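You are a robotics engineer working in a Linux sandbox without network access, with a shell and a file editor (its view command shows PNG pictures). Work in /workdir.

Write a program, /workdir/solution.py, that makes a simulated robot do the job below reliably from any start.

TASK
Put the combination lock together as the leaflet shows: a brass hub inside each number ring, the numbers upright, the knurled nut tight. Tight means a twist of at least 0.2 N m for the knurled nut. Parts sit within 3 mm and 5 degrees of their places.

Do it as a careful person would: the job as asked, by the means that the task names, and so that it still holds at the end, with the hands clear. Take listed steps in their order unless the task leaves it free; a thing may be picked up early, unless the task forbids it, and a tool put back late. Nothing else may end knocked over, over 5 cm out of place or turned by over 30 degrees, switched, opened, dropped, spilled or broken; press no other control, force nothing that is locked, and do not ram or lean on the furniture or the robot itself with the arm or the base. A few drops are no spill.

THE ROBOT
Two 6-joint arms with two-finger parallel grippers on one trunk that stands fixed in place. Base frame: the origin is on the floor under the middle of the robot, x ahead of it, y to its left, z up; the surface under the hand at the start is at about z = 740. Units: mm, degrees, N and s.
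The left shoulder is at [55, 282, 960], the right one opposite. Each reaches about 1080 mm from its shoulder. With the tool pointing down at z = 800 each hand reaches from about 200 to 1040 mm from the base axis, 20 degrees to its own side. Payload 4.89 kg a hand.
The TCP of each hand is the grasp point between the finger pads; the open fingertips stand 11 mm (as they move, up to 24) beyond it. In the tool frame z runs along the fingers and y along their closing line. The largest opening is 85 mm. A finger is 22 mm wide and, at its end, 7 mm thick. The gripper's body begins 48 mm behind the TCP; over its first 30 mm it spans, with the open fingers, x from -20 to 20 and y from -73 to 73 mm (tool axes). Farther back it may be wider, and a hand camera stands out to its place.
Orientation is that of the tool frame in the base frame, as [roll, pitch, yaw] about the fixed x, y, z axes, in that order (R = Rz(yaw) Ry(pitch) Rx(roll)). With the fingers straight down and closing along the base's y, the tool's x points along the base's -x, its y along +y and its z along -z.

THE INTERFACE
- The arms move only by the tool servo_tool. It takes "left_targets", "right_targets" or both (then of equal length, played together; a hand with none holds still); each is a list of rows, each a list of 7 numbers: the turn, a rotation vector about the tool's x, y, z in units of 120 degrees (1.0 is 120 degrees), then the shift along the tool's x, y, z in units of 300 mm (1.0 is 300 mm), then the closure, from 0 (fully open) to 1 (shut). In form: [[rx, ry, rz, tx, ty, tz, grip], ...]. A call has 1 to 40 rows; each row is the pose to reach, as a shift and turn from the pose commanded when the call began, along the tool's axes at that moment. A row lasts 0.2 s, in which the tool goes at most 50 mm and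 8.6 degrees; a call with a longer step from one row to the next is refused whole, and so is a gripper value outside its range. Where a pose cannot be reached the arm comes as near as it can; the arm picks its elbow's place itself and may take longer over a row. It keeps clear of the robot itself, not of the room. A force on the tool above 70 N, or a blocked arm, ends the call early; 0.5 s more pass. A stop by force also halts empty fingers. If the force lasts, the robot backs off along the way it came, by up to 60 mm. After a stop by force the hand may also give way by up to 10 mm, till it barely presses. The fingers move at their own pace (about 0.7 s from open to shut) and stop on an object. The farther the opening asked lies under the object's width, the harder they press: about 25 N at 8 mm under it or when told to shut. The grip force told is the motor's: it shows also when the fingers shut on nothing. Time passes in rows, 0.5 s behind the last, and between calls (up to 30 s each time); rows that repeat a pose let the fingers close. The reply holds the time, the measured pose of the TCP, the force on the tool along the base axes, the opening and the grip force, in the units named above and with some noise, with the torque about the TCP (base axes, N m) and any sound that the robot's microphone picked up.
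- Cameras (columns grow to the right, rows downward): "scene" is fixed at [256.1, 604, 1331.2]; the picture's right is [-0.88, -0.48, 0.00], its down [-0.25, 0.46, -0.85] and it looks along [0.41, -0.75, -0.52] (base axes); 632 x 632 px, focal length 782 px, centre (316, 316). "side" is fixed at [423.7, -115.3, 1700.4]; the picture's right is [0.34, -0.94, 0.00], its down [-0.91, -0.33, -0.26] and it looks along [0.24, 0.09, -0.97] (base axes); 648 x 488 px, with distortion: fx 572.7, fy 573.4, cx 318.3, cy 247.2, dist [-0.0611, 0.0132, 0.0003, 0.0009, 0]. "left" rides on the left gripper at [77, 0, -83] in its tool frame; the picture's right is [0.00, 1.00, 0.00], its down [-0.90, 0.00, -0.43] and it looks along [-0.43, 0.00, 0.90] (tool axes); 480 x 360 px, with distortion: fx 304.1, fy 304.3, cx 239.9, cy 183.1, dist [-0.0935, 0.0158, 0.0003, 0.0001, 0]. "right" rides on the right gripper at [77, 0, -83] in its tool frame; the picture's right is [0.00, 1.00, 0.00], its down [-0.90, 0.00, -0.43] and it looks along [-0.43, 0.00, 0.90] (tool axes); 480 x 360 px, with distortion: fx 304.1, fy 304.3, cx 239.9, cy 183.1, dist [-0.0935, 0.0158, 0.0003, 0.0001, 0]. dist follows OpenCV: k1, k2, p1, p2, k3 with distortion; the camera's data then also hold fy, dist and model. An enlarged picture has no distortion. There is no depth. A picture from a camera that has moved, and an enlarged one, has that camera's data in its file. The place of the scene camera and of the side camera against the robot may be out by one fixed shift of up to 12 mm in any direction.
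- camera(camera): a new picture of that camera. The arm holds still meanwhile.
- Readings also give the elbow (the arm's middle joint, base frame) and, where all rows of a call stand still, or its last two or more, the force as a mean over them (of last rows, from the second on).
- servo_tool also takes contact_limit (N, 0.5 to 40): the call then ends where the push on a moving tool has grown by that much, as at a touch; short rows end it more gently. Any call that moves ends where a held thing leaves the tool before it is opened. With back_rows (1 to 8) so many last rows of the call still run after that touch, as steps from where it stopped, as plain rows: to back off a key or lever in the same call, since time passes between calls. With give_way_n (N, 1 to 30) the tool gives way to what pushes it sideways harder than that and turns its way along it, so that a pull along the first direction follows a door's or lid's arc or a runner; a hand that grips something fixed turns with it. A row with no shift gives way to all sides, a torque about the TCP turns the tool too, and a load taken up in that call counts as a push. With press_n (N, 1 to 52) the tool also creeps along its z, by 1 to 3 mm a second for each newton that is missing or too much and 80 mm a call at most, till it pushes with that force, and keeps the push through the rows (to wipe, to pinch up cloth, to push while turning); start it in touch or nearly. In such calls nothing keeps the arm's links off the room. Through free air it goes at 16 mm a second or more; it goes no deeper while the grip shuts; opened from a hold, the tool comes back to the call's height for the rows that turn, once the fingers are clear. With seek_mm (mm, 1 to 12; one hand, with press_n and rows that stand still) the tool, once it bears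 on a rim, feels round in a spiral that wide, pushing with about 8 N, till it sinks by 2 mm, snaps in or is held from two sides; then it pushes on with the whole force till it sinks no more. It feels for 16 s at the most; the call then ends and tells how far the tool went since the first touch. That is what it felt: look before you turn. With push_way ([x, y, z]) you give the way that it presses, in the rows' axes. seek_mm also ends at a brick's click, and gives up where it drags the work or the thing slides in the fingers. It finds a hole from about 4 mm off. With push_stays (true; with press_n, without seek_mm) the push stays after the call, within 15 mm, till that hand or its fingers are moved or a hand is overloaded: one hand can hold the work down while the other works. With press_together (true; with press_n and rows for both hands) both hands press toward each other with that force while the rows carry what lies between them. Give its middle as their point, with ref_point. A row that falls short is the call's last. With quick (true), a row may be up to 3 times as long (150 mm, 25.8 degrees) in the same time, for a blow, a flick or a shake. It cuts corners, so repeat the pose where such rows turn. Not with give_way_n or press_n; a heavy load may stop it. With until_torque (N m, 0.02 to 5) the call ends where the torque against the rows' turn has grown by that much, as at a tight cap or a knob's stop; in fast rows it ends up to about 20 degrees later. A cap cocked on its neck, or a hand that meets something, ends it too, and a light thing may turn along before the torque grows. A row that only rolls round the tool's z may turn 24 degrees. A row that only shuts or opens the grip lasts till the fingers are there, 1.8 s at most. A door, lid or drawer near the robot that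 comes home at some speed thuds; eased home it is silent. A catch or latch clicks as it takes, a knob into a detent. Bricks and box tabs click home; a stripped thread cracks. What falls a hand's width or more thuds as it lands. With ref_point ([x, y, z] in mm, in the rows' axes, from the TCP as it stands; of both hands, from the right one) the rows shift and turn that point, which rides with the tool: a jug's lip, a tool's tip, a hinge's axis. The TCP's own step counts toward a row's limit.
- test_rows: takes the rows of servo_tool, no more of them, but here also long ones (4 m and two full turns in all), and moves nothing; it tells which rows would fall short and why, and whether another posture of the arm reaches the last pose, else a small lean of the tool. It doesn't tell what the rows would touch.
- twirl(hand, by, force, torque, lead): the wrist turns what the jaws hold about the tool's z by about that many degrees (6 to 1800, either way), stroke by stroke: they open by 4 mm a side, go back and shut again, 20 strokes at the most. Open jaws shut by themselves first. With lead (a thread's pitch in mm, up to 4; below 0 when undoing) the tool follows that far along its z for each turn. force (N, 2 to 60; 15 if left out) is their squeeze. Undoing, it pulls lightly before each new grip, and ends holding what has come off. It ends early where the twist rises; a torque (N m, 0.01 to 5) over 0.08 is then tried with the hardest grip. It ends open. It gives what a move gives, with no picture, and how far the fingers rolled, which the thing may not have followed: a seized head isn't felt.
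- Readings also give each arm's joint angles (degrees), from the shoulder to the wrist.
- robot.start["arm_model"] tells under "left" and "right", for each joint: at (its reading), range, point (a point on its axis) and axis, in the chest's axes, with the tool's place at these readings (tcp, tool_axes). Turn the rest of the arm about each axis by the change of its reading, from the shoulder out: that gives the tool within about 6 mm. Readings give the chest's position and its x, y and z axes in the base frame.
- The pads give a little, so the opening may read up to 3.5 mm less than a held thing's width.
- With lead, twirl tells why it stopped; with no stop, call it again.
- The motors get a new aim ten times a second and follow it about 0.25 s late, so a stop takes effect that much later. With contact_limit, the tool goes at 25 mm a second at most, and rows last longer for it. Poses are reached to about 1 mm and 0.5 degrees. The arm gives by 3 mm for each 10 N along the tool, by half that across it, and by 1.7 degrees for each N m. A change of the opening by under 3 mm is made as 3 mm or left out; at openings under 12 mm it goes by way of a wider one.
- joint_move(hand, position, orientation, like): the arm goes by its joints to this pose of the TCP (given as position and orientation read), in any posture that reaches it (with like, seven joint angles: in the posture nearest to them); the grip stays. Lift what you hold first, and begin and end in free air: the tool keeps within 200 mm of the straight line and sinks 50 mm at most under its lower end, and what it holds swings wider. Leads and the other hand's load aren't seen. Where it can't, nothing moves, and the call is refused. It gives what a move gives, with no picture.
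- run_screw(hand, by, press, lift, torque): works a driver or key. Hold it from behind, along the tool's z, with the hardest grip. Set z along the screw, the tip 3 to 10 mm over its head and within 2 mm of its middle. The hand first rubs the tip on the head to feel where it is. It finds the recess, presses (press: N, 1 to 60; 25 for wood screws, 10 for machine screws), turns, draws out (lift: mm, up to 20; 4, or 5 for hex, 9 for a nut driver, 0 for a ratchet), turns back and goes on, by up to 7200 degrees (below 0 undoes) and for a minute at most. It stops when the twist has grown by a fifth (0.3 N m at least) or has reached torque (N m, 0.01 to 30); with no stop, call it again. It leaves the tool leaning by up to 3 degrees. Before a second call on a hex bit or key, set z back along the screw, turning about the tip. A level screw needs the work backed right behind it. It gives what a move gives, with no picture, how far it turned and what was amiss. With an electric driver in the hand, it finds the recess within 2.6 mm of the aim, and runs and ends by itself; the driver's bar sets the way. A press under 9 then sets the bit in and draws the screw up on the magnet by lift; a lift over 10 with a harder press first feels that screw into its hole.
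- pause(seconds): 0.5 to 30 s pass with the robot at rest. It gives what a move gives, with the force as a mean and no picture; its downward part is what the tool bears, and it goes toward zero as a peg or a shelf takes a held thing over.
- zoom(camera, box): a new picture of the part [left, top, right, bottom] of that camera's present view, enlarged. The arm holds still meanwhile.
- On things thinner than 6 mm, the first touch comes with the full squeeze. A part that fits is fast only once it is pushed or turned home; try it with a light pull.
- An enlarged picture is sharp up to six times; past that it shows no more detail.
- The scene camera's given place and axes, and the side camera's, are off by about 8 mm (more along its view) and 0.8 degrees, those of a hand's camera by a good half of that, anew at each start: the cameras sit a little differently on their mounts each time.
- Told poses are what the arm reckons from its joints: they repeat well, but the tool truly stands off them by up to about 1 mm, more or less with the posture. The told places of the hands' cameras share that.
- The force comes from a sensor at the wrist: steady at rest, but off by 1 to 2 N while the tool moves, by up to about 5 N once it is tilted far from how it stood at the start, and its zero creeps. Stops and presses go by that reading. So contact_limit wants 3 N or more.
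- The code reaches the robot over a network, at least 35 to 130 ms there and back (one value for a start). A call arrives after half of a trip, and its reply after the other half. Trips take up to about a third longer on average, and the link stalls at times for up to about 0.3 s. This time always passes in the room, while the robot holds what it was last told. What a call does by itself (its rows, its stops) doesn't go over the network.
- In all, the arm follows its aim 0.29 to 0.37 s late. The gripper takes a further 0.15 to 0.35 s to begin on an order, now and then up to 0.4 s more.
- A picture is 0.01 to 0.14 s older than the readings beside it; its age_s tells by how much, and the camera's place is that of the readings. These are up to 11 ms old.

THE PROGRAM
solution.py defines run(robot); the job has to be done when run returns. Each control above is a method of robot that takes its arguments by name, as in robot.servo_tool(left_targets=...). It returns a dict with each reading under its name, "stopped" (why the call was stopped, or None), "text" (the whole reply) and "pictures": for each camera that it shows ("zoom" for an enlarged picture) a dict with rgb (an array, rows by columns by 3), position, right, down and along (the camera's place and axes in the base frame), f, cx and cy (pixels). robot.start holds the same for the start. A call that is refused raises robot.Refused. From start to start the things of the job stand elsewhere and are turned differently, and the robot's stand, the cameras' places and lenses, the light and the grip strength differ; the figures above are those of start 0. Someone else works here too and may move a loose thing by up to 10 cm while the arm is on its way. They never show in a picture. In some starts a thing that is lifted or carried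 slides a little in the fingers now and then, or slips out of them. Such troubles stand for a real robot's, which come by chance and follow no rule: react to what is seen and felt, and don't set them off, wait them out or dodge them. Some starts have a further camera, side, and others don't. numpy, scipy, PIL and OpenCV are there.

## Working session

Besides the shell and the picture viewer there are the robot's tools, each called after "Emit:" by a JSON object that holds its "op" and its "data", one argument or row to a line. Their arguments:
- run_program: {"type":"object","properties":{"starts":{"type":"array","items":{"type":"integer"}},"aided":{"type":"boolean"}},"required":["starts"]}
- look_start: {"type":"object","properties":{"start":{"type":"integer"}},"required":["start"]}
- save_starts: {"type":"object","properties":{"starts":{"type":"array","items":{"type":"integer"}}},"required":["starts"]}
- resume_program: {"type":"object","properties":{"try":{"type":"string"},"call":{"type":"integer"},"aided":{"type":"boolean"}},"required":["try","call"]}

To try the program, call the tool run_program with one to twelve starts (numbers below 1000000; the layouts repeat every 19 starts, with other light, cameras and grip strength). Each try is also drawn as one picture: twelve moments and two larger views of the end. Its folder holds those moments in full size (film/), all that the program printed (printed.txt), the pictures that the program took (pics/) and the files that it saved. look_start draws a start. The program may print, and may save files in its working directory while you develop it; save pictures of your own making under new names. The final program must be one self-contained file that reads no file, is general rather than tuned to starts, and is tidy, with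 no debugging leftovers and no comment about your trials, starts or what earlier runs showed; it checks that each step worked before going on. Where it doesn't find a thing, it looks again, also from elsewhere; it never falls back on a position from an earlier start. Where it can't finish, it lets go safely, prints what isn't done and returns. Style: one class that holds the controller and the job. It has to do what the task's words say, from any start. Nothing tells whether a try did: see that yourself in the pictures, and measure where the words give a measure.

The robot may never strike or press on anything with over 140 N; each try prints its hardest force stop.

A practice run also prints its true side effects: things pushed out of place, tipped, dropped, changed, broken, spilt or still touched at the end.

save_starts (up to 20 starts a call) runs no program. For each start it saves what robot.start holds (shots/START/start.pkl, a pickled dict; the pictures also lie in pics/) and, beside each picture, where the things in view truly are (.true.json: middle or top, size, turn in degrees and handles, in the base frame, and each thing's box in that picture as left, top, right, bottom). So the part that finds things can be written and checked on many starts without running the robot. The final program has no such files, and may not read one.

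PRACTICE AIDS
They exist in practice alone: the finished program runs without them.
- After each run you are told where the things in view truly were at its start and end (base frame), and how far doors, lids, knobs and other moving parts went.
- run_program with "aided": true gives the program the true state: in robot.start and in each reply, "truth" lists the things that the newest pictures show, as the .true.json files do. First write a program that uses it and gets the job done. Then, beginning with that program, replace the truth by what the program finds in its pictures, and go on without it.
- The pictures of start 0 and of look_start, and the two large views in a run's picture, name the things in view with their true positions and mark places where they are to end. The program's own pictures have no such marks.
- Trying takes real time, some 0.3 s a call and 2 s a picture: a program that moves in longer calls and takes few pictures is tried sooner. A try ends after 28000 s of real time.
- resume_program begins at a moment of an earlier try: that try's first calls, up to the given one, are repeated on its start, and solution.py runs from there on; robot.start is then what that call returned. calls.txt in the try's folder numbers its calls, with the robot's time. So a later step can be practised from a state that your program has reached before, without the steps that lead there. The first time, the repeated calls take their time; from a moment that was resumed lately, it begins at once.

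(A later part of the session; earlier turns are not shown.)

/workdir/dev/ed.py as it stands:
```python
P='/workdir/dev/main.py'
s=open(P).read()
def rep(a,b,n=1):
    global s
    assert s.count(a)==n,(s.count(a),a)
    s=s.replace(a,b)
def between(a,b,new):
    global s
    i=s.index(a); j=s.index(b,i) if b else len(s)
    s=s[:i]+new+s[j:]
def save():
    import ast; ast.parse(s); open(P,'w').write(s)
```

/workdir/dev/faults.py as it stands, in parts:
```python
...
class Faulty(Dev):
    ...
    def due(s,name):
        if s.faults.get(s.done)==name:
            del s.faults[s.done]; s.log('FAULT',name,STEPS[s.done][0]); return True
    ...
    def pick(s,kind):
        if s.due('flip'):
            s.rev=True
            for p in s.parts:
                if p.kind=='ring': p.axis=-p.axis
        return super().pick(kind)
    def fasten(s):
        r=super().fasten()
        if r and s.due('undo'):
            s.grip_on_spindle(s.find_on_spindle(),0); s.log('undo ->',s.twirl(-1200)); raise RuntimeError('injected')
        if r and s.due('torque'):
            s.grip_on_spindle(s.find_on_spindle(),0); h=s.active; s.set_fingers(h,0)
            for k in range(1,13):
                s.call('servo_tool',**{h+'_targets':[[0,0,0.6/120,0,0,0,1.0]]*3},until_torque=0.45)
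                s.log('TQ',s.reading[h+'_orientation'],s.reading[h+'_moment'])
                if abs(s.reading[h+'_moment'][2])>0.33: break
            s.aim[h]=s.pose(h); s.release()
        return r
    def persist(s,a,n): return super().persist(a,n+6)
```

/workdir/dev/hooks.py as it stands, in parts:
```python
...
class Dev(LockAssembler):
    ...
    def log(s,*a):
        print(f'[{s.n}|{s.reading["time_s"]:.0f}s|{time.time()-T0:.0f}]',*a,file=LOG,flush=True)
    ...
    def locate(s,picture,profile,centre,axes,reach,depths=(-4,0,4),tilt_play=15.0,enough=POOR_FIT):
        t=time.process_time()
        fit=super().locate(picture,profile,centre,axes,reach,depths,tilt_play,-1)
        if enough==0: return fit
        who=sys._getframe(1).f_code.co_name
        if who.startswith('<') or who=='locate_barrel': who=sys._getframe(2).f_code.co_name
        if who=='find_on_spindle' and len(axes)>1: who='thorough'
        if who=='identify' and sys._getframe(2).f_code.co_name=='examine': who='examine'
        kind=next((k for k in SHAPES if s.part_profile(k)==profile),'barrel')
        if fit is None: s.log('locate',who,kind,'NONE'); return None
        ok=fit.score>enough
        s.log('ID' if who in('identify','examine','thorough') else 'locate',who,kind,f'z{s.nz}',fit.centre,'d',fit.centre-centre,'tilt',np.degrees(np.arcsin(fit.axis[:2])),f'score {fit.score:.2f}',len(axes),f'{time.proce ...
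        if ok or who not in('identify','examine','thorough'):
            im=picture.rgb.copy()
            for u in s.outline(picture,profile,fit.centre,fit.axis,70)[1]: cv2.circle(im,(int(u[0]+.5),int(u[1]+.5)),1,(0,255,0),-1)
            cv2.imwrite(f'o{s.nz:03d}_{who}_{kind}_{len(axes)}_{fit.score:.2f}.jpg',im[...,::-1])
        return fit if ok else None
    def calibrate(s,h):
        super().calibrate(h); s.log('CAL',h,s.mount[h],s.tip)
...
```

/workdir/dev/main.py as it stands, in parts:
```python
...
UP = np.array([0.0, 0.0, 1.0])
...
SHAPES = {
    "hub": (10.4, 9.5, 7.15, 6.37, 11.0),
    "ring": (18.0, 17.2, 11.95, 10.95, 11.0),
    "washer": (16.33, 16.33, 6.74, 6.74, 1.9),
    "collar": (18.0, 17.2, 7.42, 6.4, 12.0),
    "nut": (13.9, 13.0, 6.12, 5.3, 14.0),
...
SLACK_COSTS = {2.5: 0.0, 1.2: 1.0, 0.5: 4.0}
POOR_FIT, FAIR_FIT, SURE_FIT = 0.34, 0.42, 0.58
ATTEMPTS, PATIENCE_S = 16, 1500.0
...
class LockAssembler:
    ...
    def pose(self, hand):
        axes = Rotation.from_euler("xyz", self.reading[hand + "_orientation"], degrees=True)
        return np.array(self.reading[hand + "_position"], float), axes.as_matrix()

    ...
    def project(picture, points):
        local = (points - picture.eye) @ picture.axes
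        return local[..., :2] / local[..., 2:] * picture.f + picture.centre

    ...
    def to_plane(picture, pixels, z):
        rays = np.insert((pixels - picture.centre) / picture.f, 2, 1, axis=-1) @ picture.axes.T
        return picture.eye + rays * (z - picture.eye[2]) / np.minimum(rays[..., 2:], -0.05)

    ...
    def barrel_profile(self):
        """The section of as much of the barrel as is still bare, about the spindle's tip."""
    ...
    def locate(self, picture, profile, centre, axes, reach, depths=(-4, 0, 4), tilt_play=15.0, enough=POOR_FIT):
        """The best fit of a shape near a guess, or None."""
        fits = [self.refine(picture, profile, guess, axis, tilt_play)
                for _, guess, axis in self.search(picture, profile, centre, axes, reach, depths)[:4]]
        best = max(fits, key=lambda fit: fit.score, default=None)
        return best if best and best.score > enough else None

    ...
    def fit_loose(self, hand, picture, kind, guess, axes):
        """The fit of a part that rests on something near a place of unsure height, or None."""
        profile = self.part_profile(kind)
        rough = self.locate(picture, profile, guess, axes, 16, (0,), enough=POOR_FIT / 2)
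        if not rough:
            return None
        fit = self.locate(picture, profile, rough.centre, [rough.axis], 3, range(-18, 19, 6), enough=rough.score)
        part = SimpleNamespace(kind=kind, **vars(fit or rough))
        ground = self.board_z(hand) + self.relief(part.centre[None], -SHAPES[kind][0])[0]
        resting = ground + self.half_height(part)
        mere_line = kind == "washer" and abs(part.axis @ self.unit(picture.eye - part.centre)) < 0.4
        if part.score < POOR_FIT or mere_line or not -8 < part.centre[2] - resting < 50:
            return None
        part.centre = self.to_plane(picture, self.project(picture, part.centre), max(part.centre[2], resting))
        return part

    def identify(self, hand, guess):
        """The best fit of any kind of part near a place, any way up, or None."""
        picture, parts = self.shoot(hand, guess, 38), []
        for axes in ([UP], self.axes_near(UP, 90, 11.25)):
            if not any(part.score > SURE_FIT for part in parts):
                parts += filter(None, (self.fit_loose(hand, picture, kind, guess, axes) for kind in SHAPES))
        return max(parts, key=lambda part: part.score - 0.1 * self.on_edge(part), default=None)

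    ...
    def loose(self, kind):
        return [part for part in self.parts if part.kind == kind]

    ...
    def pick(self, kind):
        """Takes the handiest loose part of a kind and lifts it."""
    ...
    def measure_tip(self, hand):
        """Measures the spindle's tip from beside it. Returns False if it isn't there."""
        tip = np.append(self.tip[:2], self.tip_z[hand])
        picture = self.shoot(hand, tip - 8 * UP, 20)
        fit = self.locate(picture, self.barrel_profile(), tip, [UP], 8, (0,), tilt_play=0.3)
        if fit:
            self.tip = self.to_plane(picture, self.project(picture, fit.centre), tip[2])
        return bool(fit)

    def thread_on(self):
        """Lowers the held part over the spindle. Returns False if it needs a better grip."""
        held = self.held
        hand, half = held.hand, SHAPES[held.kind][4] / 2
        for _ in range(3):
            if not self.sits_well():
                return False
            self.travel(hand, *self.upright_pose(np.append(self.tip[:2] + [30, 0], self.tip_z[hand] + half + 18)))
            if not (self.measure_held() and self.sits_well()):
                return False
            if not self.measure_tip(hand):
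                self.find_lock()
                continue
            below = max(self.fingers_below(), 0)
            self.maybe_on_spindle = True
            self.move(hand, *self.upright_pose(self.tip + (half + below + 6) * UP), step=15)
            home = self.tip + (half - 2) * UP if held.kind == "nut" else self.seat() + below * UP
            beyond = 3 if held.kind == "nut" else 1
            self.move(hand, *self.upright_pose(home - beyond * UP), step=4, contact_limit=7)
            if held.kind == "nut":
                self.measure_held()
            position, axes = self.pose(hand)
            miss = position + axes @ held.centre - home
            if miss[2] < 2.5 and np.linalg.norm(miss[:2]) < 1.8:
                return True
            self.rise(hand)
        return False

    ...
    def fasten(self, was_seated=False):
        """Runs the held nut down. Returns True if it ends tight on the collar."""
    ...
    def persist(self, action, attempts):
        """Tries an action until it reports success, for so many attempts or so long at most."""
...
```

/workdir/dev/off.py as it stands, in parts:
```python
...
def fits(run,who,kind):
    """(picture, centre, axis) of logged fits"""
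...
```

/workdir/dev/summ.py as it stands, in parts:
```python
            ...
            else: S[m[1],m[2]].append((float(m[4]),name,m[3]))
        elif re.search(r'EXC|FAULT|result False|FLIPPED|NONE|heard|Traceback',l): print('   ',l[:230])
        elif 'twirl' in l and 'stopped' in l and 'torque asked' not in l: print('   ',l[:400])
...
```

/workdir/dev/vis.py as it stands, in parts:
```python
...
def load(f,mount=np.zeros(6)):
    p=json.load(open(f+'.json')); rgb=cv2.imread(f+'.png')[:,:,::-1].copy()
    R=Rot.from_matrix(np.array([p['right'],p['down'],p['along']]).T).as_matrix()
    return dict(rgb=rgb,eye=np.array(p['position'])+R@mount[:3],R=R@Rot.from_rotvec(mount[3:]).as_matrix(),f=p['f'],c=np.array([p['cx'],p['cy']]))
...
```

View /tmp/m.png

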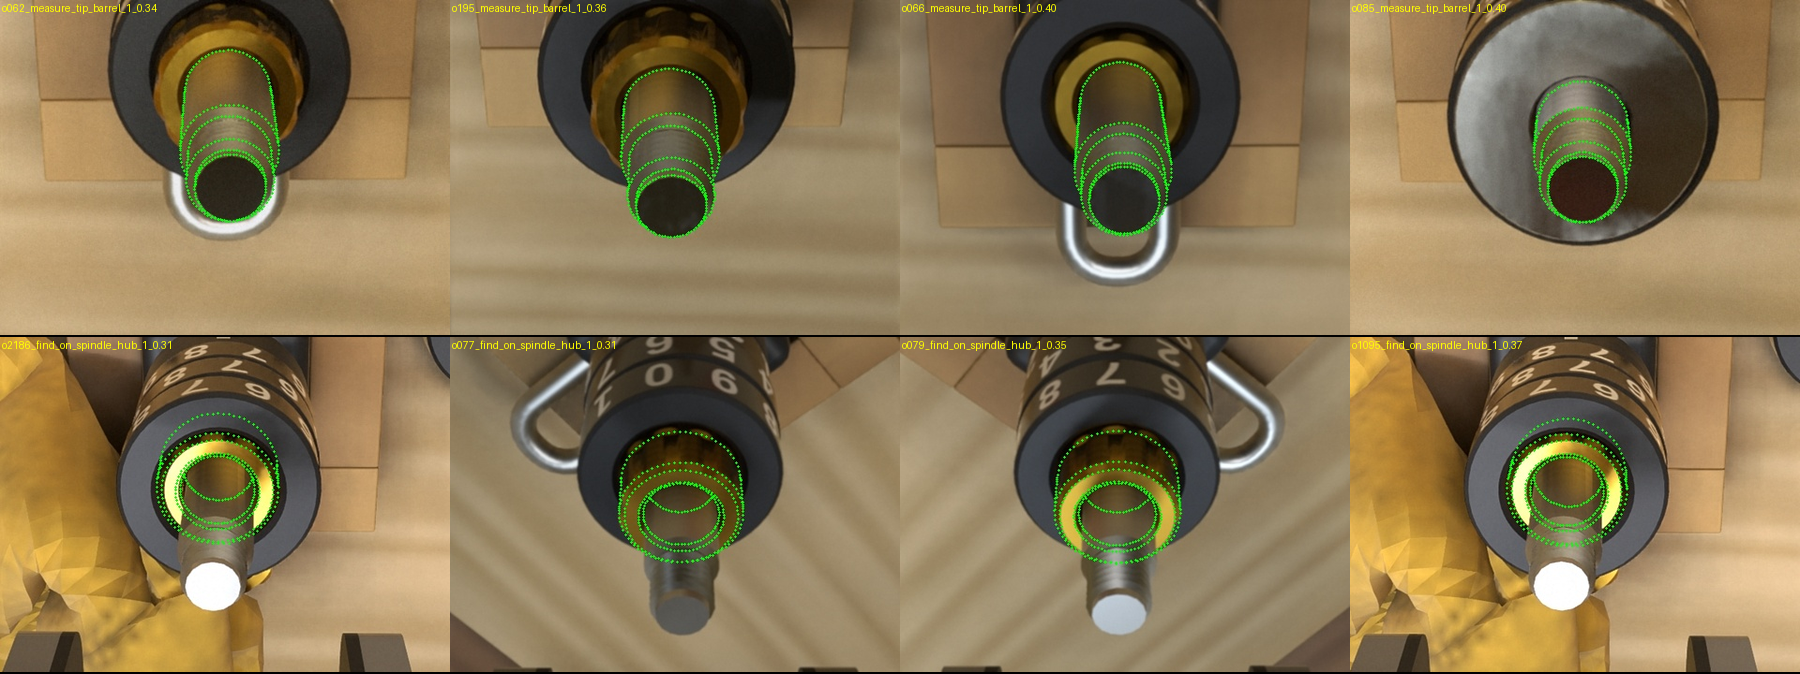

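```bash
cd /workdir/dev && python3 - <<'E'
from ed import *
between('''        fit = self.locate(picture, self.barrel_profile(), tip, [UP], 8, (0,), tilt_play=0.3)''','''    def thread_on(self):''','''        fit = self.locate(picture, self.barrel_profile(), tip, [UP], 8, (0,), tilt_play=0.3, enough=FAINT_FIT)
        if not fit or (fit.score < POOR_FIT and np.linalg.norm(fit.centre - tip) > 3):
            return False
        self.tip = self.to_plane(picture, self.project(picture, fit.centre), tip[2])
        return True

''')
rep('''POOR_FIT, FAIR_FIT, SURE_FIT = 0.34, 0.42, 0.58''','''FAINT_FIT, POOR_FIT, FAIR_FIT, SURE_FIT = 0.18, 0.34, 0.42, 0.58''')
rep('enough=POOR_FIT / 2','enough=FAINT_FIT')
save()
E
cat > idtest2.py <<'E'
import sys; sys.path.insert(0,'/workdir/dev')
from off import *
from multiprocessing import Pool
num=lambda s:np.array(s.split(),float)
def job(run):
    cv2.setNumThreads(1); rng=np.random.default_rng(1)
    d=f'/workdir/runs/{run}'
    st=pickle.load(open(sorted(glob.glob(d+'/state*.pkl'))[0],'rb')); out=[]
    for kind in SHAPES:
        A,F=fits(run,'identify|examine',kind)
        for k in('mount','tip','tip_z','board_axes','leaflet'): setattr(A,k,st[k])
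        F={n:(n,w,p,f) for n,w,p,f in F if f.score>{'ring':.72,'collar':.8,'hub':.55,'washer':.6,'nut':.45}[kind] and f.axis[2]>0.6 and n<100}
        for n,w,p,f in list(F.values())[:3]:
            A.shoot=lambda *a:p
            for _ in range(3):
                g=A.to_plane(p,A.project(p,f.centre+np.append(rng.uniform(-13,13,2),0)),f.centre[2]+rng.uniform(-9,9))
                q=A.identify('left',g)
                out.append((run,n,w,kind,round(f.score,2),q and q.kind,q and round(q.score,2),q and round(np.linalg.norm(q.centre-f.centre),1)))
    return out
if __name__=='__main__':
    with Pool(2) as P: R_=sum(P.map(job,sys.argv[1:],1),[])
    bad=[r for r in R_ if r[3]!=r[5] or r[7]>3]
    print(len(R_),len(bad)); [print(*b) for b in bad]
E
timeout 570 python3 idtest2.py 010_start0 010_start4 010_start5 010_start6 010_start8 010_start9 010_start11 010_start15 009_start2 009_start14
```

```text
multiprocessing.pool.RemoteTraceback: 
"""
Traceback (most recent call last):
  File "/workdir/dev/idtest2.py", line 8, in job
    st=pickle.load(open(sorted(glob.glob(d+'/state*.pkl'))[0],'rb')); out=[]
                        ~~~~~~~~~~~~~~~~~~~~~~~~~~~~~~~~~~^^^
IndexError: list index out of range
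"""

The above exception was the direct cause of the following exception:

Traceback (most recent call last):
  File "/workdir/dev/idtest2.py", line 21, in <module>
    with Pool(2) as P: R_=sum(P.map(job,sys.argv[1:],1),[])
                              ~~~~~^^^^^^^^^^^^^^^^^^^^
IndexError: list index out of range
```

```bash
cd /workdir/dev && ls ../runs | tr '\n' ' '; timeout 570 python3 idtest2.py 010_start0 010_start4 010_start5 010_start6 010_start8 010_start9 010_start11 010_start15
```

```text
002_start2 003_start2 004_start2 005_start2 006_start2 007_start2 008_start2 009_start10 009_start14 009_start17 009_start7 010_start0 010_start1 010_start11 010_start12 010_start13 010_start15 010_start3 010_start4 010_start5 010_start6 010_start8 010_start9 011_start3 012_start3 013_start5 014_start5 222 0
```

```bash
cd /workdir && python3 - <<'E'
s=open('dev/hooks.py').read()
s=s.replace("""        if who=='identify' and sys._getframe(2).f_code.co_name=='examine': who='examine'
""","""        if who=='fit_loose': return fit if fit and fit.score>enough else None
""")
s=s.replace("""    def calibrate(s,h):""","""    def identify(s,hand,guess):
        p=super().identify(hand,guess); who=sys._getframe(1).f_code.co_name.replace('scan','identify')
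        if p: s.log('ID',who,p.kind,f'z{s.nz}',p.centre,'d',p.centre-guess,'tilt',np.degrees(np.arcsin(p.axis[:2])),f'score {p.score:.2f}',1,'0s',hand)
        else: s.log('ID none',who,f'z{s.nz}',guess)
        return p
    def confirm(s,part,yaw):
        r=super().confirm(part,yaw); s.log('CONFIRM',part.kind,part.centre,bool(r)); return r
    def move(s,hand,position,axes=None,*a,**k):
        before=s.aim[hand]
        try: return super().move(hand,position,axes,*a,**k)
        except RuntimeError as e:
            s.log('MOVE FAILED',hand,before[0],'->',position,'got',s.pose(hand)[0],s.reading[hand+'_orientation'],s.reading[hand+'_joint angles']); raise
    def calibrate(s,h):""")
open('dev/hooks.py','w').write(s)
s=open('dev/faults.py').read()
s=s.replace("""        return super().pick(kind)
""","""        if s.due('nutflip'):
            for p in s.loose('nut'): p.axis=-p.axis
        return super().pick(kind)
""").replace("""    def fasten(s):
        r=super().fasten()""","""    def fasten(s,*a):
        r=super().fasten(*a)""").replace("    def persist(s,a,n): return super().persist(a,n+6)\n","")
open('dev/faults.py','w').write(s)
s=open('dev/summ.py').read()
s=s.replace("EXC|FAULT|result False","EXC|FAULT|CONFIRM|MOVE FAILED|result False").replace("l[:230]","l[:150]")
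open('dev/summ.py','w').write(s)
E
cat > /tmp/F.py <<'E'
FAULTS={0:{10:'nutflip'},1:{2:'beside',8:'beside'},3:{1:'beside',10:'beside'},5:{8:'lift'},6:{4:'offcentre',8:'offcentre',9:'offcentre',10:'offcentre'},
11:{7:'beside',9:'lift'},12:{0:'beside',6:'beside'},13:{8:'travel'},9:{10:'nutflip'}}
E
cat dev/main.py dev/hooks.py /tmp/F.py dev/faults.py > solution.py && python3 -c "
import runpy; m=runpy.run_path('solution.py'); print(m['Faulty'])"; python3 -m pyflakes dev/main.py
```

```text
<class '<run_path>.Faulty'>
python3.13: No module named pyflakes
```

Emit:
{"op": "run_program", "data": {
  "starts": [16,18,0,1,3,5,6,9,11,12,13]
}}

```text
start 16: the program ran to its end; ended at 648 s after 281 calls; force stops 0; side effects: none; picture: runs/015_start16/film.png
truly, at the start (base frame, mm): brass hub middle [581.0, -144.0, 754.0], turned 146.0 degrees; number ring middle [641.0, 175.0, 754.0], turned -22.0 degrees; brass hub middle [713.0, 52.0, 754.0], turned -130.0 degrees; number ring middle [649.0, 292.0, 754.0], turned 93.0 degrees; brass hub middle [633.0, -123.0, 754.0], turned 66.0 degrees; number ring middle [571.0, 134.0, 754.0], turned -90.0 degrees; brass hub middle [740.0, -48.0, 745.0], turned -4.0 degrees; number ring middle [568.0, 264.0, 754.0], turned -159.0 degrees; thrust washer middle [520.0, 155.0, 759.0], turned -90.0 degrees; end collar middle [417.0, 156.0, 746.0], turned 96.0 degrees; knurled nut middle [559.0, -82.0, 756.0], turned -131.0 degrees; yellow t-shirt middle [673.0, -370.0, 772.0], its own corners (two of the hem, then the upper outer ends) [[594.0, -375.0, 741.0], [666.0, -366.0, 741.0], [722.0, -469.0, 741.0], [618.0, -294.0, 741.0]], the middle of its top edge [757.0, -393.0, 745.0], 20% lying open;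 lock barrel middle [614.0, 80.0, 808.0], turned -90.0 degrees; lock leaflet middle [872.0, 83.0, 873.0], turned -92.0 degrees; lock board middle [600.0, 80.0, 757.0], turned -90.0 degrees
truly, at the end (base frame, mm): brass hub middle [600.0, 80.0, 815.0], turned 145.0 degrees; number ring middle [600.0, 80.0, 804.0], turned -24.0 degrees; brass hub middle [600.0, 80.0, 804.0], turned -131.0 degrees; number ring middle [601.0, 79.0, 826.0], turned 91.0 degrees; brass hub middle [600.0, 80.0, 826.0], turned 65.0 degrees; number ring middle [600.0, 80.0, 837.0], turned -31.0 degrees; brass hub middle [600.0, 80.0, 837.0], turned -6.0 degrees; number ring middle [601.0, 80.0, 815.0], turned -159.0 degrees; thrust washer middle [600.0, 80.0, 844.0], turned -92.0 degrees; end collar middle [600.0, 80.0, 851.0], turned 94.0 degrees; knurled nut middle [600.0, 80.0, 864.0], turned -149.0 degrees; new gear middle [540.0, -650.0, 767.0], turned -90.0 degrees; yellow t-shirt middle [673.0, -370.0, 772.0], its own corners (two of the hem, then the upper outer ends) [[594.0, -375.0, 741.0], [666.0, -366.0, 741.0], [722.0, -469.0, 741.0], [618.0, -294.0, 741.0]], the middle of its top edge [757.0, -393.0, 745.0], 20% lying open; scrap tray middle [680.0, -610.0, 752.0], turned -90.0 degrees
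The lock is put together and the nut is tight.

start 18: the program ran to its end; ended at 701 s after 311 calls; force stops 0; side effects: none; picture: runs/015_start18/film.png
truly, at the start (base frame, mm): brass hub middle [614.0, 151.0, 754.0], turned -106.0 degrees; number ring middle [670.0, 89.0, 754.0], turned 166.0 degrees; brass hub middle [747.0, -48.0, 754.0], turned -5.0 degrees; number ring middle [767.0, 76.0, 754.0], turned -62.0 degrees; brass hub middle [804.0, -163.0, 745.0], turned -65.0 degrees; number ring middle [681.0, 188.0, 754.0], turned 75.0 degrees; brass hub middle [719.0, -154.0, 754.0], turned -161.0 degrees; number ring middle [777.0, 213.0, 752.0], turned 83.0 degrees; thrust washer middle [570.0, 105.0, 759.0], turned -90.0 degrees; end collar middle [551.0, -226.0, 755.0], turned 37.0 degrees; knurled nut middle [484.0, -96.0, 747.0], turned 39.0 degrees; lock barrel middle [665.0, 30.0, 808.0], turned -90.0 degrees; lock board middle [650.0, 30.0, 757.0], turned -90.0 degrees
truly, at the end (base frame, mm): brass hub middle [650.0, 30.0, 804.0], turned -111.0 degrees; number ring middle [650.0, 31.0, 837.0], turned 67.0 degrees; brass hub middle [650.0, 30.0, 815.0], turned -3.0 degrees; number ring middle [651.0, 30.0, 815.0], turned -62.0 degrees; brass hub middle [650.0, 30.0, 826.0], turned -65.0 degrees; number ring middle [650.0, 30.0, 804.0], turned 76.0 degrees; brass hub middle [650.0, 30.0, 837.0], turned -170.0 degrees; number ring middle [651.0, 31.0, 826.0], turned 83.0 degrees; thrust washer middle [650.0, 31.0, 844.0], turned -89.0 degrees; end collar middle [650.0, 30.0, 851.0], turned 15.0 degrees; knurled nut middle [650.0, 30.0, 864.0], turned 27.0 degrees; new gear middle [590.0, -700.0, 767.0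], turned -90.0 degrees; yellow t-shirt middle [723.0, -421.0, 772.0], its own corners (two of the hem, then the upper outer ends) [[644.0, -425.0, 741.0], [716.0, -417.0, 741.0], [772.0, -519.0, 741.0], [668.0, -344.0, 741.0]], the middle of its top edge [807.0, -443.0, 745.0], 20% lying open
Trouble: the hub is no longer where it was.
The lock is put together and the nut is tight.

start 0: the program ran to its end; ended at 1227 s after 430 calls; force stops 0; side effects: none; picture: runs/015_start0/film.png
truly, at the start (base frame, mm): brass hub middle [805.0, -19.0, 745.0], turned -74.0 degrees; number ring middle [645.0, 185.0, 754.0], turned -41.0 degrees; brass hub middle [702.0, -71.0, 754.0], turned -19.0 degrees; number ring middle [685.0, 79.0, 754.0], turned -57.0 degrees; brass hub middle [808.0, 51.0, 745.0], turned -92.0 degrees; number ring middle [794.0, -137.0, 745.0], turned 99.0 degrees; brass hub middle [712.0, -157.0, 754.0], turned -31.0 degrees; number ring middle [782.0, 167.0, 751.0], turned 147.0 degrees; thrust washer middle [570.0, 55.0, 759.0], turned -90.0 degrees; end collar middle [558.0, 151.0, 755.0], turned -2.0 degrees; knurled nut middle [448.0, -92.0, 747.0], turned -149.0 degrees; yellow t-shirt middle [723.0, -471.0, 772.0], its own corners (two of the hem, then the upper outer ends) [[644.0, -475.0, 741.0], [716.0, -467.0, 741.0], [772.0, -569.0, 741.0], [668.0, -394.0, 741.0]], the middle of its top edge [807.0, -493.0, 745.0], 20% lying open; lock barrel middle [665.0, -20.0, 808.0], turned -90.0 degrees; lock board middle [650.0, -20.0, 757.0], turned -90.0 degrees; lock leaflet middle [935.0, -48.0, 873.0], turned -90.0 degrees
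truly, at the end (base frame, mm): brass hub middle [650.0, -20.0, 804.0], turned -76.0 degrees; number ring middle [651.0, -20.0, 815.0], turned -47.0 degrees; brass hub middle [650.0, -20.0, 837.0], turned -48.0 degrees; number ring middle [651.0, -20.0, 804.0], turned -60.0 degrees; brass hub middle [650.0, -20.0, 815.0], turned -97.0 degrees; number ring middle [651.0, -20.0, 826.0], turned 93.0 degrees; brass hub middle [650.0, -20.0, 826.0], turned -42.0 degrees; number ring middle [651.0, -20.0, 837.0], turned 137.0 degrees; thrust washer middle [651.0, -20.0, 844.0], turned 89.0 degrees; end collar middle [651.0, -20.0, 851.0], turned 179.0 degrees; knurled nut middle [650.0, -20.0, 864.0], turned 64.0 degrees; yellow t-shirt middle [723.0, -471.0, 772.0], its own corners (two of the hem, then the upper outer ends) [[644.0, -475.0, 741.0], [716.0, -467.0, 741.0], [772.0, -569.0, 741.0], [668.0, -394.0, 741.0]], the middle of its top edge [807.0, -493.0, 745.0], 20% lying open; new gear middle [590.0, -750.0, 767.0], turned -90.0 degrees
Trouble: the collar is no longer where it was.
Trouble: the nut only spun round and was taken off again.
The lock is put together and the nut is tight.

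start 1: the program ran to its end; ended at 1090 s after 508 calls; force stops 0; side effects: none; picture: runs/015_start1/film.png
truly, at the start (base frame, mm): brass hub middle [684.0, 125.0, 754.0], turned -60.0 degrees; number ring middle [568.0, -93.0, 754.0], turned 1.0 degrees; brass hub middle [659.0, -85.0, 754.0], turned 55.0 degrees; number ring middle [749.0, 133.0, 745.0], turned -61.0 degrees; brass hub middle [747.0, 71.0, 745.0], turned -61.0 degrees; number ring middle [646.0, 67.0, 754.0], turned 10.0 degrees; brass hub middle [680.0, 1.0, 754.0], turned -136.0 degrees; number ring middle [737.0, -26.0, 750.0], turned -141.0 degrees; thrust washer middle [520.0, 55.0, 759.0], turned -90.0 degrees; end collar middle [526.0, 206.0, 755.0], turned 147.0 degrees; knurled nut middle [544.0, -164.0, 756.0], turned -45.0 degrees; lock barrel middle [615.0, -20.0, 808.0], turned -90.0 degrees; lock board middle [600.0, -20.0, 757.0], turned -90.0 degrees; yellow t-shirt middle [673.0, -471.0, 772.0], its own corners (two of the hem, then the upper outer ends) [[594.0, -475.0, 741.0], [666.0, -467.0, 741.0], [722.0, -569.0, 741.0], [618.0, -394.0, 741.0]], the middle of its top edge [757.0, -493.0, 745.0], 20% lying open; lock leaflet middle [884.0, -20.0, 873.0], turned -90.0 degrees
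truly, at the end (base frame, mm): brass hub middle [600.0, -20.0, 804.0], turned -70.0 degrees; number ring middle [600.0, -20.0, 826.0], turned -41.0 degrees; brass hub middle [600.0, -19.0, 815.0], turned 56.0 degrees; number ring middle [600.0, -20.0, 815.0], turned -63.0 degrees; brass hub middle [600.0, -20.0, 837.0], turned -86.0 degrees; number ring middle [600.0, -20.0, 804.0], turned 10.0 degrees; brass hub middle [600.0, -20.0, 826.0], turned -126.0 degrees; number ring middle [600.0, -20.0, 837.0], turned -150.0 degrees; thrust washer middle [600.0, -20.0, 844.0], turned 112.0 degrees; end collar middle [599.0, -20.0, 851.0], turned 146.0 degrees; knurled nut middle [600.0, -20.0, 864.0], turned -67.0 degrees; yellow t-shirt middle [673.0, -471.0, 772.0], its own corners (two of the hem, then the upper outer ends) [[594.0, -475.0, 741.0], [666.0, -467.0, 741.0], [722.0, -569.0, 741.0], [618.0, -394.0, 741.0]], the middle of its top edge [757.0, -493.0, 745.0], 20% lying open; new gear middle [540.0, -750.0, 767.0], turned -90.0 degrees
Trouble: injected.
Trouble: the hub is no longer where it was.
Trouble: the hub is no longer where it was.
Trouble: the hub is no longer where it was.
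Trouble: the hub is no longer where it was.
Trouble: injected.
The lock is put together and the nut is tight.

start 3: the program ran to its end; ended at 1739 s after 884 calls; force stops 0; side effects: none; picture: runs/015_start3/film.png
truly, at the start (base frame, mm): brass hub middle [622.0, -56.0, 754.0], turned 106.0 degrees; number ring middle [725.0, -15.0, 753.0], turned 132.0 degrees; brass hub middle [605.0, -96.0, 754.0], turned -61.0 degrees; number ring middle [606.0, 307.0, 754.0], turned -178.0 degrees; brass hub middle [746.0, -75.0, 745.0], turned 81.0 degrees; number ring middle [723.0, 229.0, 754.0], turned 82.0 degrees; brass hub middle [706.0, 112.0, 754.0], turned 142.0 degrees; number ring middle [639.0, 243.0, 754.0], turned 13.0 degrees; thrust washer middle [520.0, 205.0, 759.0], turned -90.0 degrees; end collar middle [525.0, 103.0, 755.0], turned 100.0 degrees; knurled nut middle [434.0, 85.0, 747.0], turned 78.0 degrees; yellow t-shirt middle [673.0, -321.0, 772.0], its own corners (two of the hem, then the upper outer ends) [[594.0, -325.0, 741.0], [666.0, -317.0, 741.0], [722.0, -419.0, 741.0], [618.0, -244.0, 741.0]], the middle of its top edge [757.0, -343.0, 745.0], 20% lying open; lock barrel middle [615.0, 130.0, 808.0], turned -90.0 degrees; lock board middle [600.0, 130.0, 757.0], turned -90.0 degrees; lock leaflet middle [884.0, 130.0, 873.0], turned -90.0 degrees
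truly, at the end (base frame, mm): brass hub middle [600.0, 130.0, 826.0], turned 113.0 degrees; number ring middle [601.0, 130.0, 815.0], turned 138.0 degrees; brass hub middle [600.0, 130.0, 815.0], turned -81.0 degrees; number ring middle [599.0, 130.0, 837.0], turned 22.0 degrees; brass hub middle [600.0, 130.0, 804.0], turned 80.0 degrees; number ring middle [599.0, 130.0, 826.0], turned 80.0 degrees; brass hub middle [600.0, 130.0, 837.0], turned 142.0 degrees; number ring middle [600.0, 130.0, 804.0], turned 14.0 degrees; thrust washer middle [600.0, 130.0, 844.0], turned -90.0 degrees; end collar middle [600.0, 130.0, 851.0], turned 100.0 degrees; knurled nut middle [633.0, 129.0, 790.0], turned 63.0 degrees; new gear middle [540.0, -600.0, 767.0], turned -90.0 degrees; yellow t-shirt middle [673.0, -321.0, 772.0], its own corners (two of the hem, then the upper outer ends) [[594.0, -325.0, 741.0], [666.0, -317.0, 741.0], [722.0, -419.0, 741.0], [618.0, -244.0, 741.0]], the middle of its top edge [757.0, -343.0, 745.0], 20% lying open; scrap tray middle [680.0, -560.0, 752.0], turned -90.0 degrees; cover plate middle [505.0, -787.0, 747.0], turned -90.0 degrees
Trouble: injected.
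Trouble: the hub is no longer where it was.
Trouble: injected.
Trouble: the nut is no longer where it was.
Trouble: the nut is no longer where it was.
Trouble: the nut is no longer where it was.
Trouble: the nut is no longer where it was.
Trouble: the nut is no longer where it was.
Trouble: the nut is no longer where it was.
Trouble: the nut is no longer where it was.
Trouble: the nut is no longer where it was.
Trouble: the nut is no longer where it was.
Trouble: the nut is no longer where it was.
Trouble: the nut is no longer where it was.
Trouble: the nut is no longer where it was.
Trouble: the nut is no longer where it was.
Trouble: the nut is no longer where it was.
Trouble: the nut is no longer where it was.
Not done. Still to be put on: nut

start 5: the program ran to its end; ended at 993 s after 466 calls; force stops 0; side effects: none; picture: runs/015_start5/film.png
truly, at the start (base frame, mm): brass hub middle [647.0, 37.0, 754.0], turned 29.0 degrees; number ring middle [705.0, -77.0, 754.0], turned -177.0 degrees; brass hub middle [782.0, -145.0, 745.0], turned -97.0 degrees; number ring middle [746.0, 38.0, 754.0], turned 171.0 degrees; brass hub middle [695.0, 85.0, 754.0], turned 106.0 degrees; number ring middle [625.0, -123.0, 754.0], turned -161.0 degrees; brass hub middle [714.0, -148.0, 754.0], turned -80.0 degrees; number ring middle [695.0, 174.0, 754.0], turned 83.0 degrees; thrust washer middle [570.0, 55.0, 759.0], turned -90.0 degrees; end collar middle [487.0, -84.0, 746.0], turned 103.0 degrees; knurled nut middle [490.0, 135.0, 747.0], turned -101.0 degrees; lock barrel middle [665.0, -20.0, 808.0], turned -90.0 degrees; yellow t-shirt middle [723.0, -471.0, 772.0], its own corners (two of the hem, then the upper outer ends)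 [[644.0, -475.0, 741.0], [716.0, -467.0, 741.0], [772.0, -569.0, 741.0], [668.0, -394.0, 741.0]], the middle of its top edge [807.0, -493.0, 745.0], 20% lying open; lock board middle [650.0, -20.0, 757.0], turned -90.0 degrees
truly, at the end (base frame, mm): brass hub middle [650.0, -20.0, 837.0], turned -56.0 degrees; number ring middle [649.0, -19.0, 826.0], turned -179.0 degrees; brass hub middle [650.0, -20.0, 826.0], turned -100.0 degrees; number ring middle [650.0, -19.0, 804.0], turned 169.0 degrees; brass hub middle [650.0, -20.0, 804.0], turned 112.0 degrees; number ring middle [650.0, -20.0, 837.0], turned -160.0 degrees; brass hub middle [650.0, -20.0, 815.0], turned -81.0 degrees; number ring middle [650.0, -20.0, 815.0], turned 81.0 degrees; thrust washer middle [650.0, -20.0, 844.0], turned 156.0 degrees; end collar middle [650.0, -20.0, 851.0], turned 100.0 degrees; knurled nut middle [650.0, -20.0, 864.0], turned -132.0 degrees; yellow t-shirt middle [723.0, -471.0, 772.0], its own corners (two of the hem, then the upper outer ends) [[644.0, -475.0, 741.0], [716.0, -467.0, 741.0], [772.0, -569.0, 741.0], [668.0, -394.0, 741.0]], the middle of its top edge [807.0, -493.0, 745.0], 20% lying open; new gear middle [590.0, -750.0, 767.0], turned -90.0 degrees
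Trouble: injected.
Trouble: the fingers missed the washer.
Trouble: the fingers missed the washer.
Trouble: the fingers missed the washer.
Trouble: the fingers missed the washer.
Trouble: the fingers missed the washer.
Trouble: the fingers missed the washer.
Trouble: stopped in row 4 (left hand): the held thing left the tool; the commanded pose is now the measured one.
Trouble: stopped in row 2 (left hand): the held thing left the tool; the commanded pose is now the measured one.
Trouble: the fingers missed the washer.
Trouble: stopped in row 2 (left hand): the held thing left the tool; the commanded pose is now the measured one.
Trouble: the fingers missed the washer.
Trouble: the fingers missed the washer.
The lock is put together and the nut is tight.

start 6: the program ran to its end; ended at 785 s after 387 calls; force stops 0; side effects: none; picture: runs/015_start6/film.png
truly, at the start (base frame, mm): brass hub middle [742.0, 100.0, 754.0], turned 65.0 degrees; number ring middle [697.0, 165.0, 754.0], turned 60.0 degrees; brass hub middle [662.0, -145.0, 754.0], turned 86.0 degrees; number ring middle [786.0, 20.0, 754.0], turned 101.0 degrees; brass hub middle [848.0, 140.0, 745.0], turned 132.0 degrees; number ring middle [816.0, 87.0, 754.0], turned 16.0 degrees; brass hub middle [847.0, -13.0, 745.0], turned -150.0 degrees; number ring middle [800.0, 233.0, 754.0], turned -1.0 degrees; thrust washer middle [620.0, 105.0, 759.0], turned -90.0 degrees; end collar middle [610.0, 281.0, 755.0], turned -49.0 degrees; knurled nut middle [496.0, 60.0, 747.0], turned -53.0 degrees; lock barrel middle [715.0, 30.0, 808.0], turned -90.0 degrees; lock board middle [700.0, 30.0, 757.0], turned -90.0 degrees; yellow t-shirt middle [773.0, -421.0, 772.0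], its own corners (two of the hem, then the upper outer ends) [[694.0, -425.0, 741.0], [766.0, -417.0, 741.0], [822.0, -519.0, 741.0], [718.0, -344.0, 741.0]], the middle of its top edge [857.0, -443.0, 745.0], 20% lying open
truly, at the end (base frame, mm): brass hub middle [700.0, 30.0, 804.0], turned 66.0 degrees; number ring middle [700.0, 30.0, 804.0], turned 60.0 degrees; brass hub middle [700.0, 30.0, 826.0], turned 57.0 degrees; number ring middle [699.0, 30.0, 837.0], turned 79.0 degrees; brass hub middle [700.0, 30.0, 815.0], turned 131.0 degrees; number ring middle [700.0, 30.0, 815.0], turned 15.0 degrees; brass hub middle [700.0, 30.0, 837.0], turned -152.0 degrees; number ring middle [700.0, 30.0, 826.0], turned -6.0 degrees; thrust washer middle [700.0, 30.0, 844.0], turned -69.0 degrees; end collar middle [700.0, 30.0, 851.0], turned -21.0 degrees; knurled nut middle [700.0, 30.0, 864.0], turned -72.0 degrees; new gear middle [640.0, -700.0, 767.0], turned -90.0 degrees; yellow t-shirt middle [773.0, -421.0, 772.0], its own corners (two of the hem, then the upper outer ends) [[694.0, -425.0, 741.0], [766.0, -417.0, 741.0], [822.0, -519.0, 741.0], [718.0, -344.0, 741.0]], the middle of its top edge [857.0, -443.0, 745.0], 20% lying open
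Trouble: the right arm fell short of its aim.
Trouble: the right arm fell short of its aim.
Trouble: the ring is no longer where it was.
Trouble: the left arm fell short of its aim.
Trouble: the left arm fell short of its aim.
Trouble: the fingers missed the washer.
Trouble: injected.
Trouble: injected.
The lock is put together and the nut is tight.

start 9: the program ran to its end; ended at 808 s after 355 calls; force stops 0; side effects: lk nut is still touched; picture: runs/015_start9/film.png
truly, at the start (base frame, mm): brass hub middle [708.0, 15.0, 754.0], turned -72.0 degrees; number ring middle [570.0, -8.0, 754.0], turned 84.0 degrees; brass hub middle [666.0, 25.0, 754.0], turned 64.0 degrees; number ring middle [718.0, 123.0, 754.0], turned -116.0 degrees; brass hub middle [727.0, 183.0, 750.0], turned 114.0 degrees; number ring middle [695.0, 276.0, 754.0], turned 167.0 degrees; brass hub middle [610.0, 218.0, 754.0], turned 58.0 degrees; number ring middle [594.0, 305.0, 754.0], turned 98.0 degrees; thrust washer middle [520.0, 155.0, 759.0], turned -90.0 degrees; end collar middle [374.0, 20.0, 746.0], turned -146.0 degrees; knurled nut middle [517.0, -4.0, 756.0], turned 73.0 degrees; lock leaflet middle [867.0, 164.0, 873.0], turned -91.0 degrees; lock barrel middle [615.0, 80.0, 808.0], turned -90.0 degrees; lock board middle [600.0, 80.0, 757.0], turned -90.0 degrees
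truly, at the end (base frame, mm): brass hub middle [601.0, 80.0, 815.0], turned -71.0 degrees; number ring middle [600.0, 79.0, 837.0], turned 54.0 degrees; brass hub middle [601.0, 79.0, 804.0], turned 67.0 degrees; number ring middle [601.0, 79.0, 804.0], turned -116.0 degrees; brass hub middle [601.0, 79.0, 837.0], turned 99.0 degrees; number ring middle [601.0, 80.0, 815.0], turned 167.0 degrees; brass hub middle [601.0, 79.0, 826.0], turned 54.0 degrees; number ring middle [600.0, 79.0, 826.0], turned 97.0 degrees; thrust washer middle [600.0, 79.0, 844.0], turned -175.0 degrees; end collar middle [601.0, 80.0, 851.0], turned 111.0 degrees; knurled nut middle [595.0, 89.0, 897.0], turned -95.0 degrees; lock barrel middle [616.0, 79.0, 808.0], turned -90.0 degrees; lock board middle [601.0, 79.0, 757.0], turned -90.0 degrees; lock leaflet middle [867.0, 164.0, 873.0], turned -91.0 degrees
Trouble: the hub is no longer where it was.
Trouble: the nut only spun round and was taken off again.
Trouble: the right arm fell short of its aim.
Trouble: the right arm fell short of its aim.
Trouble: the right arm fell short of its aim.
Trouble: the right arm fell short of its aim.
Trouble: the right arm fell short of its aim.
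Trouble: the right arm fell short of its aim.
Trouble: the right arm fell short of its aim.
Trouble: the right arm fell short of its aim.
Trouble: the right arm fell short of its aim.
Trouble: the right arm fell short of its aim.
Trouble: the right arm fell short of its aim.
Trouble: the right arm fell short of its aim.
Trouble: the right arm fell short of its aim.
Trouble: the right arm fell short of its aim.
Trouble: the right arm fell short of its aim.
Not done. Still to be put on: nut

start 11: the program ran to its end; ended at 631 s after 300 calls; force stops 0; side effects: none; picture: runs/015_start11/film.png
truly, at the start (base frame, mm): brass hub middle [575.0, 201.0, 754.0], turned 133.0 degrees; number ring middle [740.0, 25.0, 745.0], turned -134.0 degrees; brass hub middle [560.0, -80.0, 754.0], turned 32.0 degrees; number ring middle [711.0, 280.0, 754.0], turned 13.0 degrees; brass hub middle [691.0, -122.0, 754.0], turned -110.0 degrees; number ring middle [750.0, 141.0, 745.0], turned -73.0 degrees; brass hub middle [694.0, 85.0, 754.0], turned 25.0 degrees; number ring middle [589.0, 262.0, 754.0], turned 54.0 degrees; thrust washer middle [520.0, 155.0, 759.0], turned -90.0 degrees; end collar middle [420.0, 80.0, 746.0], turned 50.0 degrees; knurled nut middle [516.0, -157.0, 756.0], turned -156.0 degrees; lock barrel middle [615.0, 80.0, 808.0], turned -90.0 degrees; lock board middle [600.0, 80.0, 757.0], turned -90.0 degrees; yellow t-shirt middle [673.0, -371.0, 772.0], its own corners (two of the hem, then the upper outer ends) [[594.0, -375.0, 741.0], [666.0, -367.0, 741.0], [722.0, -469.0, 741.0], [618.0, -294.0, 741.0]], the middle of its top edge [757.0, -393.0, 745.0], 20% lying open; lock leaflet middle [884.0, 80.0, 873.0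], turned -90.0 degrees
truly, at the end (base frame, mm): brass hub middle [600.0, 80.0, 804.0], turned 132.0 degrees; number ring middle [600.0, 81.0, 837.0], turned -54.0 degrees; brass hub middle [600.0, 80.0, 815.0], turned 21.0 degrees; number ring middle [600.0, 81.0, 826.0], turned 11.0 degrees; brass hub middle [600.0, 80.0, 826.0], turned -115.0 degrees; number ring middle [600.0, 80.0, 815.0], turned -69.0 degrees; brass hub middle [600.0, 80.0, 837.0], turned 43.0 degrees; number ring middle [600.0, 80.0, 804.0], turned 53.0 degrees; thrust washer middle [600.0, 80.0, 844.0], turned -92.0 degrees; end collar middle [600.0, 80.0, 851.0], turned 54.0 degrees; knurled nut middle [600.0, 80.0, 864.0], turned -177.0 degrees; new gear middle [540.0, -650.0, 767.0], turned -90.0 degrees; yellow t-shirt middle [673.0, -371.0, 772.0], its own corners (two of the hem, then the upper outer ends) [[594.0, -375.0, 741.0], [666.0, -367.0, 741.0], [722.0, -469.0, 741.0], [618.0, -294.0, 741.0]], the middle of its top edge [757.0, -393.0, 745.0], 20% lying open; scrap tray middle [680.0, -610.0, 752.0], turned -90.0 degrees
Trouble: injected.
Trouble: injected.
The lock is put together and the nut is tight.

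start 12: the program ran to its end; ended at 1493 s after 691 calls; force stops 0; side effects: none; picture: runs/015_start12/film.png
truly, at the start (base frame, mm): brass hub middle [615.0, -69.0, 754.0], turned 1.0 degrees; number ring middle [781.0, 109.0, 751.0], turned -169.0 degrees; brass hub middle [682.0, 91.0, 754.0], turned -7.0 degrees; number ring middle [638.0, 44.0, 754.0], turned -12.0 degrees; brass hub middle [759.0, -126.0, 754.0], turned -51.0 degrees; number ring middle [750.0, -2.0, 754.0], turned 163.0 degrees; brass hub middle [792.0, -55.0, 745.0], turned 42.0 degrees; number ring middle [795.0, 207.0, 745.0], turned 163.0 degrees; thrust washer middle [570.0, 55.0, 759.0], turned -90.0 degrees; end collar middle [496.0, -229.0, 746.0], turned 163.0 degrees; knurled nut middle [455.0, -88.0, 747.0], turned 179.0 degrees; yellow t-shirt middle [723.0, -471.0, 772.0], its own corners (two of the hem, then the upper outer ends) [[644.0, -475.0, 741.0], [716.0, -467.0, 741.0], [772.0, -569.0, 741.0], [668.0, -394.0, 741.0]], the middle of its top edge [807.0, -493.0, 745.0], 20% lying open; lock barrel middle [665.0, -20.0, 808.0], turned -90.0 degrees; lock board middle [650.0, -20.0, 757.0], turned -90.0 degrees; lock leaflet middle [934.0, -20.0, 873.0], turned -90.0 degrees
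truly, at the end (base frame, mm): brass hub middle [650.0, -20.0, 826.0], turned 91.0 degrees; number ring middle [781.0, 109.0, 751.0], turned -169.0 degrees; brass hub middle [681.0, -19.0, 789.0], turned -21.0 degrees; number ring middle [650.0, -20.0, 826.0], turned 59.0 degrees; brass hub middle [650.0, -20.0, 815.0], turned -51.0 degrees; number ring middle [650.0, -20.0, 815.0], turned 173.0 degrees; brass hub middle [650.0, -20.0, 804.0], turned 42.0 degrees; number ring middle [650.0, -20.0, 804.0], turned 161.0 degrees; thrust washer middle [570.0, 55.0, 759.0], turned -90.0 degrees; end collar middle [496.0, -229.0, 746.0], turned 163.0 degrees; knurled nut middle [455.0, -88.0, 747.0], turned 179.0 degrees; yellow t-shirt middle [723.0, -471.0, 772.0], its own corners (two of the hem, then the upper outer ends) [[644.0, -475.0, 741.0], [716.0, -467.0, 741.0], [772.0, -569.0, 741.0], [668.0, -394.0, 741.0]], the middle of its top edge [807.0, -493.0, 745.0], 20% lying open; new gear middle [590.0, -750.0, 767.0], turned -90.0 degrees
Trouble: injected.
Trouble: the hub is no longer where it was.
Trouble: the hub is no longer where it was.
Trouble: the hub is no longer where it was.
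Trouble: the hub is no longer where it was.
Trouble: the hub is no longer where it was.
Trouble: the hub is no longer where it was.
Trouble: the hub is no longer where it was.
Trouble: the hub is no longer where it was.
Trouble: the hub is no longer where it was.
Trouble: the hub is no longer where it was.
Trouble: the hub is no longer where it was.
Trouble: the hub is no longer where it was.
Trouble: the hub is no longer where it was.
Trouble: the hub is no longer where it was.
Trouble: the hub is no longer where it was.
Trouble: the hub is no longer where it was.
Not done. Still to be put on: hub, ring, washer, collar, nut

start 13: the program ran to its end; ended at 1227 s after 522 calls; force stops 0; side effects: none; picture: runs/015_start13/film.png
truly, at the start (base frame, mm): brass hub middle [602.0, -142.0, 754.0], turned -31.0 degrees; number ring middle [707.0, 201.0, 754.0], turned -99.0 degrees; brass hub middle [728.0, -196.0, 750.0], turned 64.0 degrees; number ring middle [687.0, 52.0, 754.0], turned 39.0 degrees; brass hub middle [709.0, -16.0, 754.0], turned -10.0 degrees; number ring middle [626.0, 109.0, 754.0], turned -3.0 degrees; brass hub middle [623.0, -186.0, 754.0], turned -132.0 degrees; number ring middle [734.0, 128.0, 750.0], turned -143.0 degrees; thrust washer middle [520.0, 105.0, 759.0], turned -90.0 degrees; end collar middle [538.0, 224.0, 755.0], turned -147.0 degrees; knurled nut middle [536.0, -38.0, 756.0], turned -116.0 degrees; yellow t-shirt middle [673.0, -421.0, 772.0], its own corners (two of the hem, then the upper outer ends) [[594.0, -425.0, 741.0], [666.0, -417.0, 741.0], [722.0, -519.0, 741.0], [618.0, -344.0, 741.0]], the middle of its top edge [757.0, -443.0, 745.0], 20% lying open; scrap tray middle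 [680.0, -660.0, 752.0], turned -90.0 degrees; lock barrel middle [615.0, 30.0, 808.0], turned -90.0 degrees; new gear middle [540.0, -700.0, 767.0], turned -90.0 degrees; lock leaflet middle [875.0, 78.0, 873.0], turned -90.0 degrees
truly, at the end (base frame, mm): brass hub middle [600.0, 30.0, 815.0], turned -30.0 degrees; number ring middle [600.0, 29.0, 804.0], turned -100.0 degrees; brass hub middle [600.0, 30.0, 837.0], turned 68.0 degrees; number ring middle [600.0, 30.0, 815.0], turned 49.0 degrees; brass hub middle [600.0, 30.0, 804.0], turned -11.0 degrees; number ring middle [600.0, 30.0, 826.0], turned -32.0 degrees; brass hub middle [600.0, 30.0, 826.0], turned -157.0 degrees; number ring middle [600.0, 30.0, 837.0], turned -146.0 degrees; thrust washer middle [574.0, 81.0, 750.0], turned -57.0 degrees; end collar middle [538.0, 224.0, 755.0], turned -147.0 degrees; knurled nut middle [536.0, -38.0, 756.0], turned -116.0 degrees; yellow t-shirt middle [673.0, -421.0, 772.0], its own corners (two of the hem, then the upper outer ends) [[594.0, -425.0, 741.0], [666.0, -417.0, 741.0], [722.0, -519.0, 741.0], [618.0, -344.0, 741.0]], the middle of its top edge [757.0, -443.0, 745.0], 20% lying open; new gear middle [540.0, -700.0, 767.0], turned -90.0 degrees; scrap tray middle [680.0, -660.0, 752.0], turned -90.0 degrees
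Trouble: the hub is no longer where it was.
Trouble: injected.
Trouble: the fingers missed the washer.
Trouble: no steady grasp was found on the washer.
Trouble: no steady grasp was found on the washer.
Trouble: the fingers missed the washer.
Trouble: no steady grasp was found on the washer.
Trouble: the fingers missed the washer.
Trouble: the fingers missed the washer.
Trouble: the fingers missed the washer.
Trouble: no steady grasp was found on the washer.
Trouble: the fingers missed the washer.
Trouble: no steady grasp was found on the washer.
Trouble: no steady grasp was found on the washer.
Trouble: no steady grasp was found on the washer.
Trouble: no steady grasp was found on the washer.
Trouble: no steady grasp was found on the washer.
Not done. Still to be put on: washer, collar, nut
```

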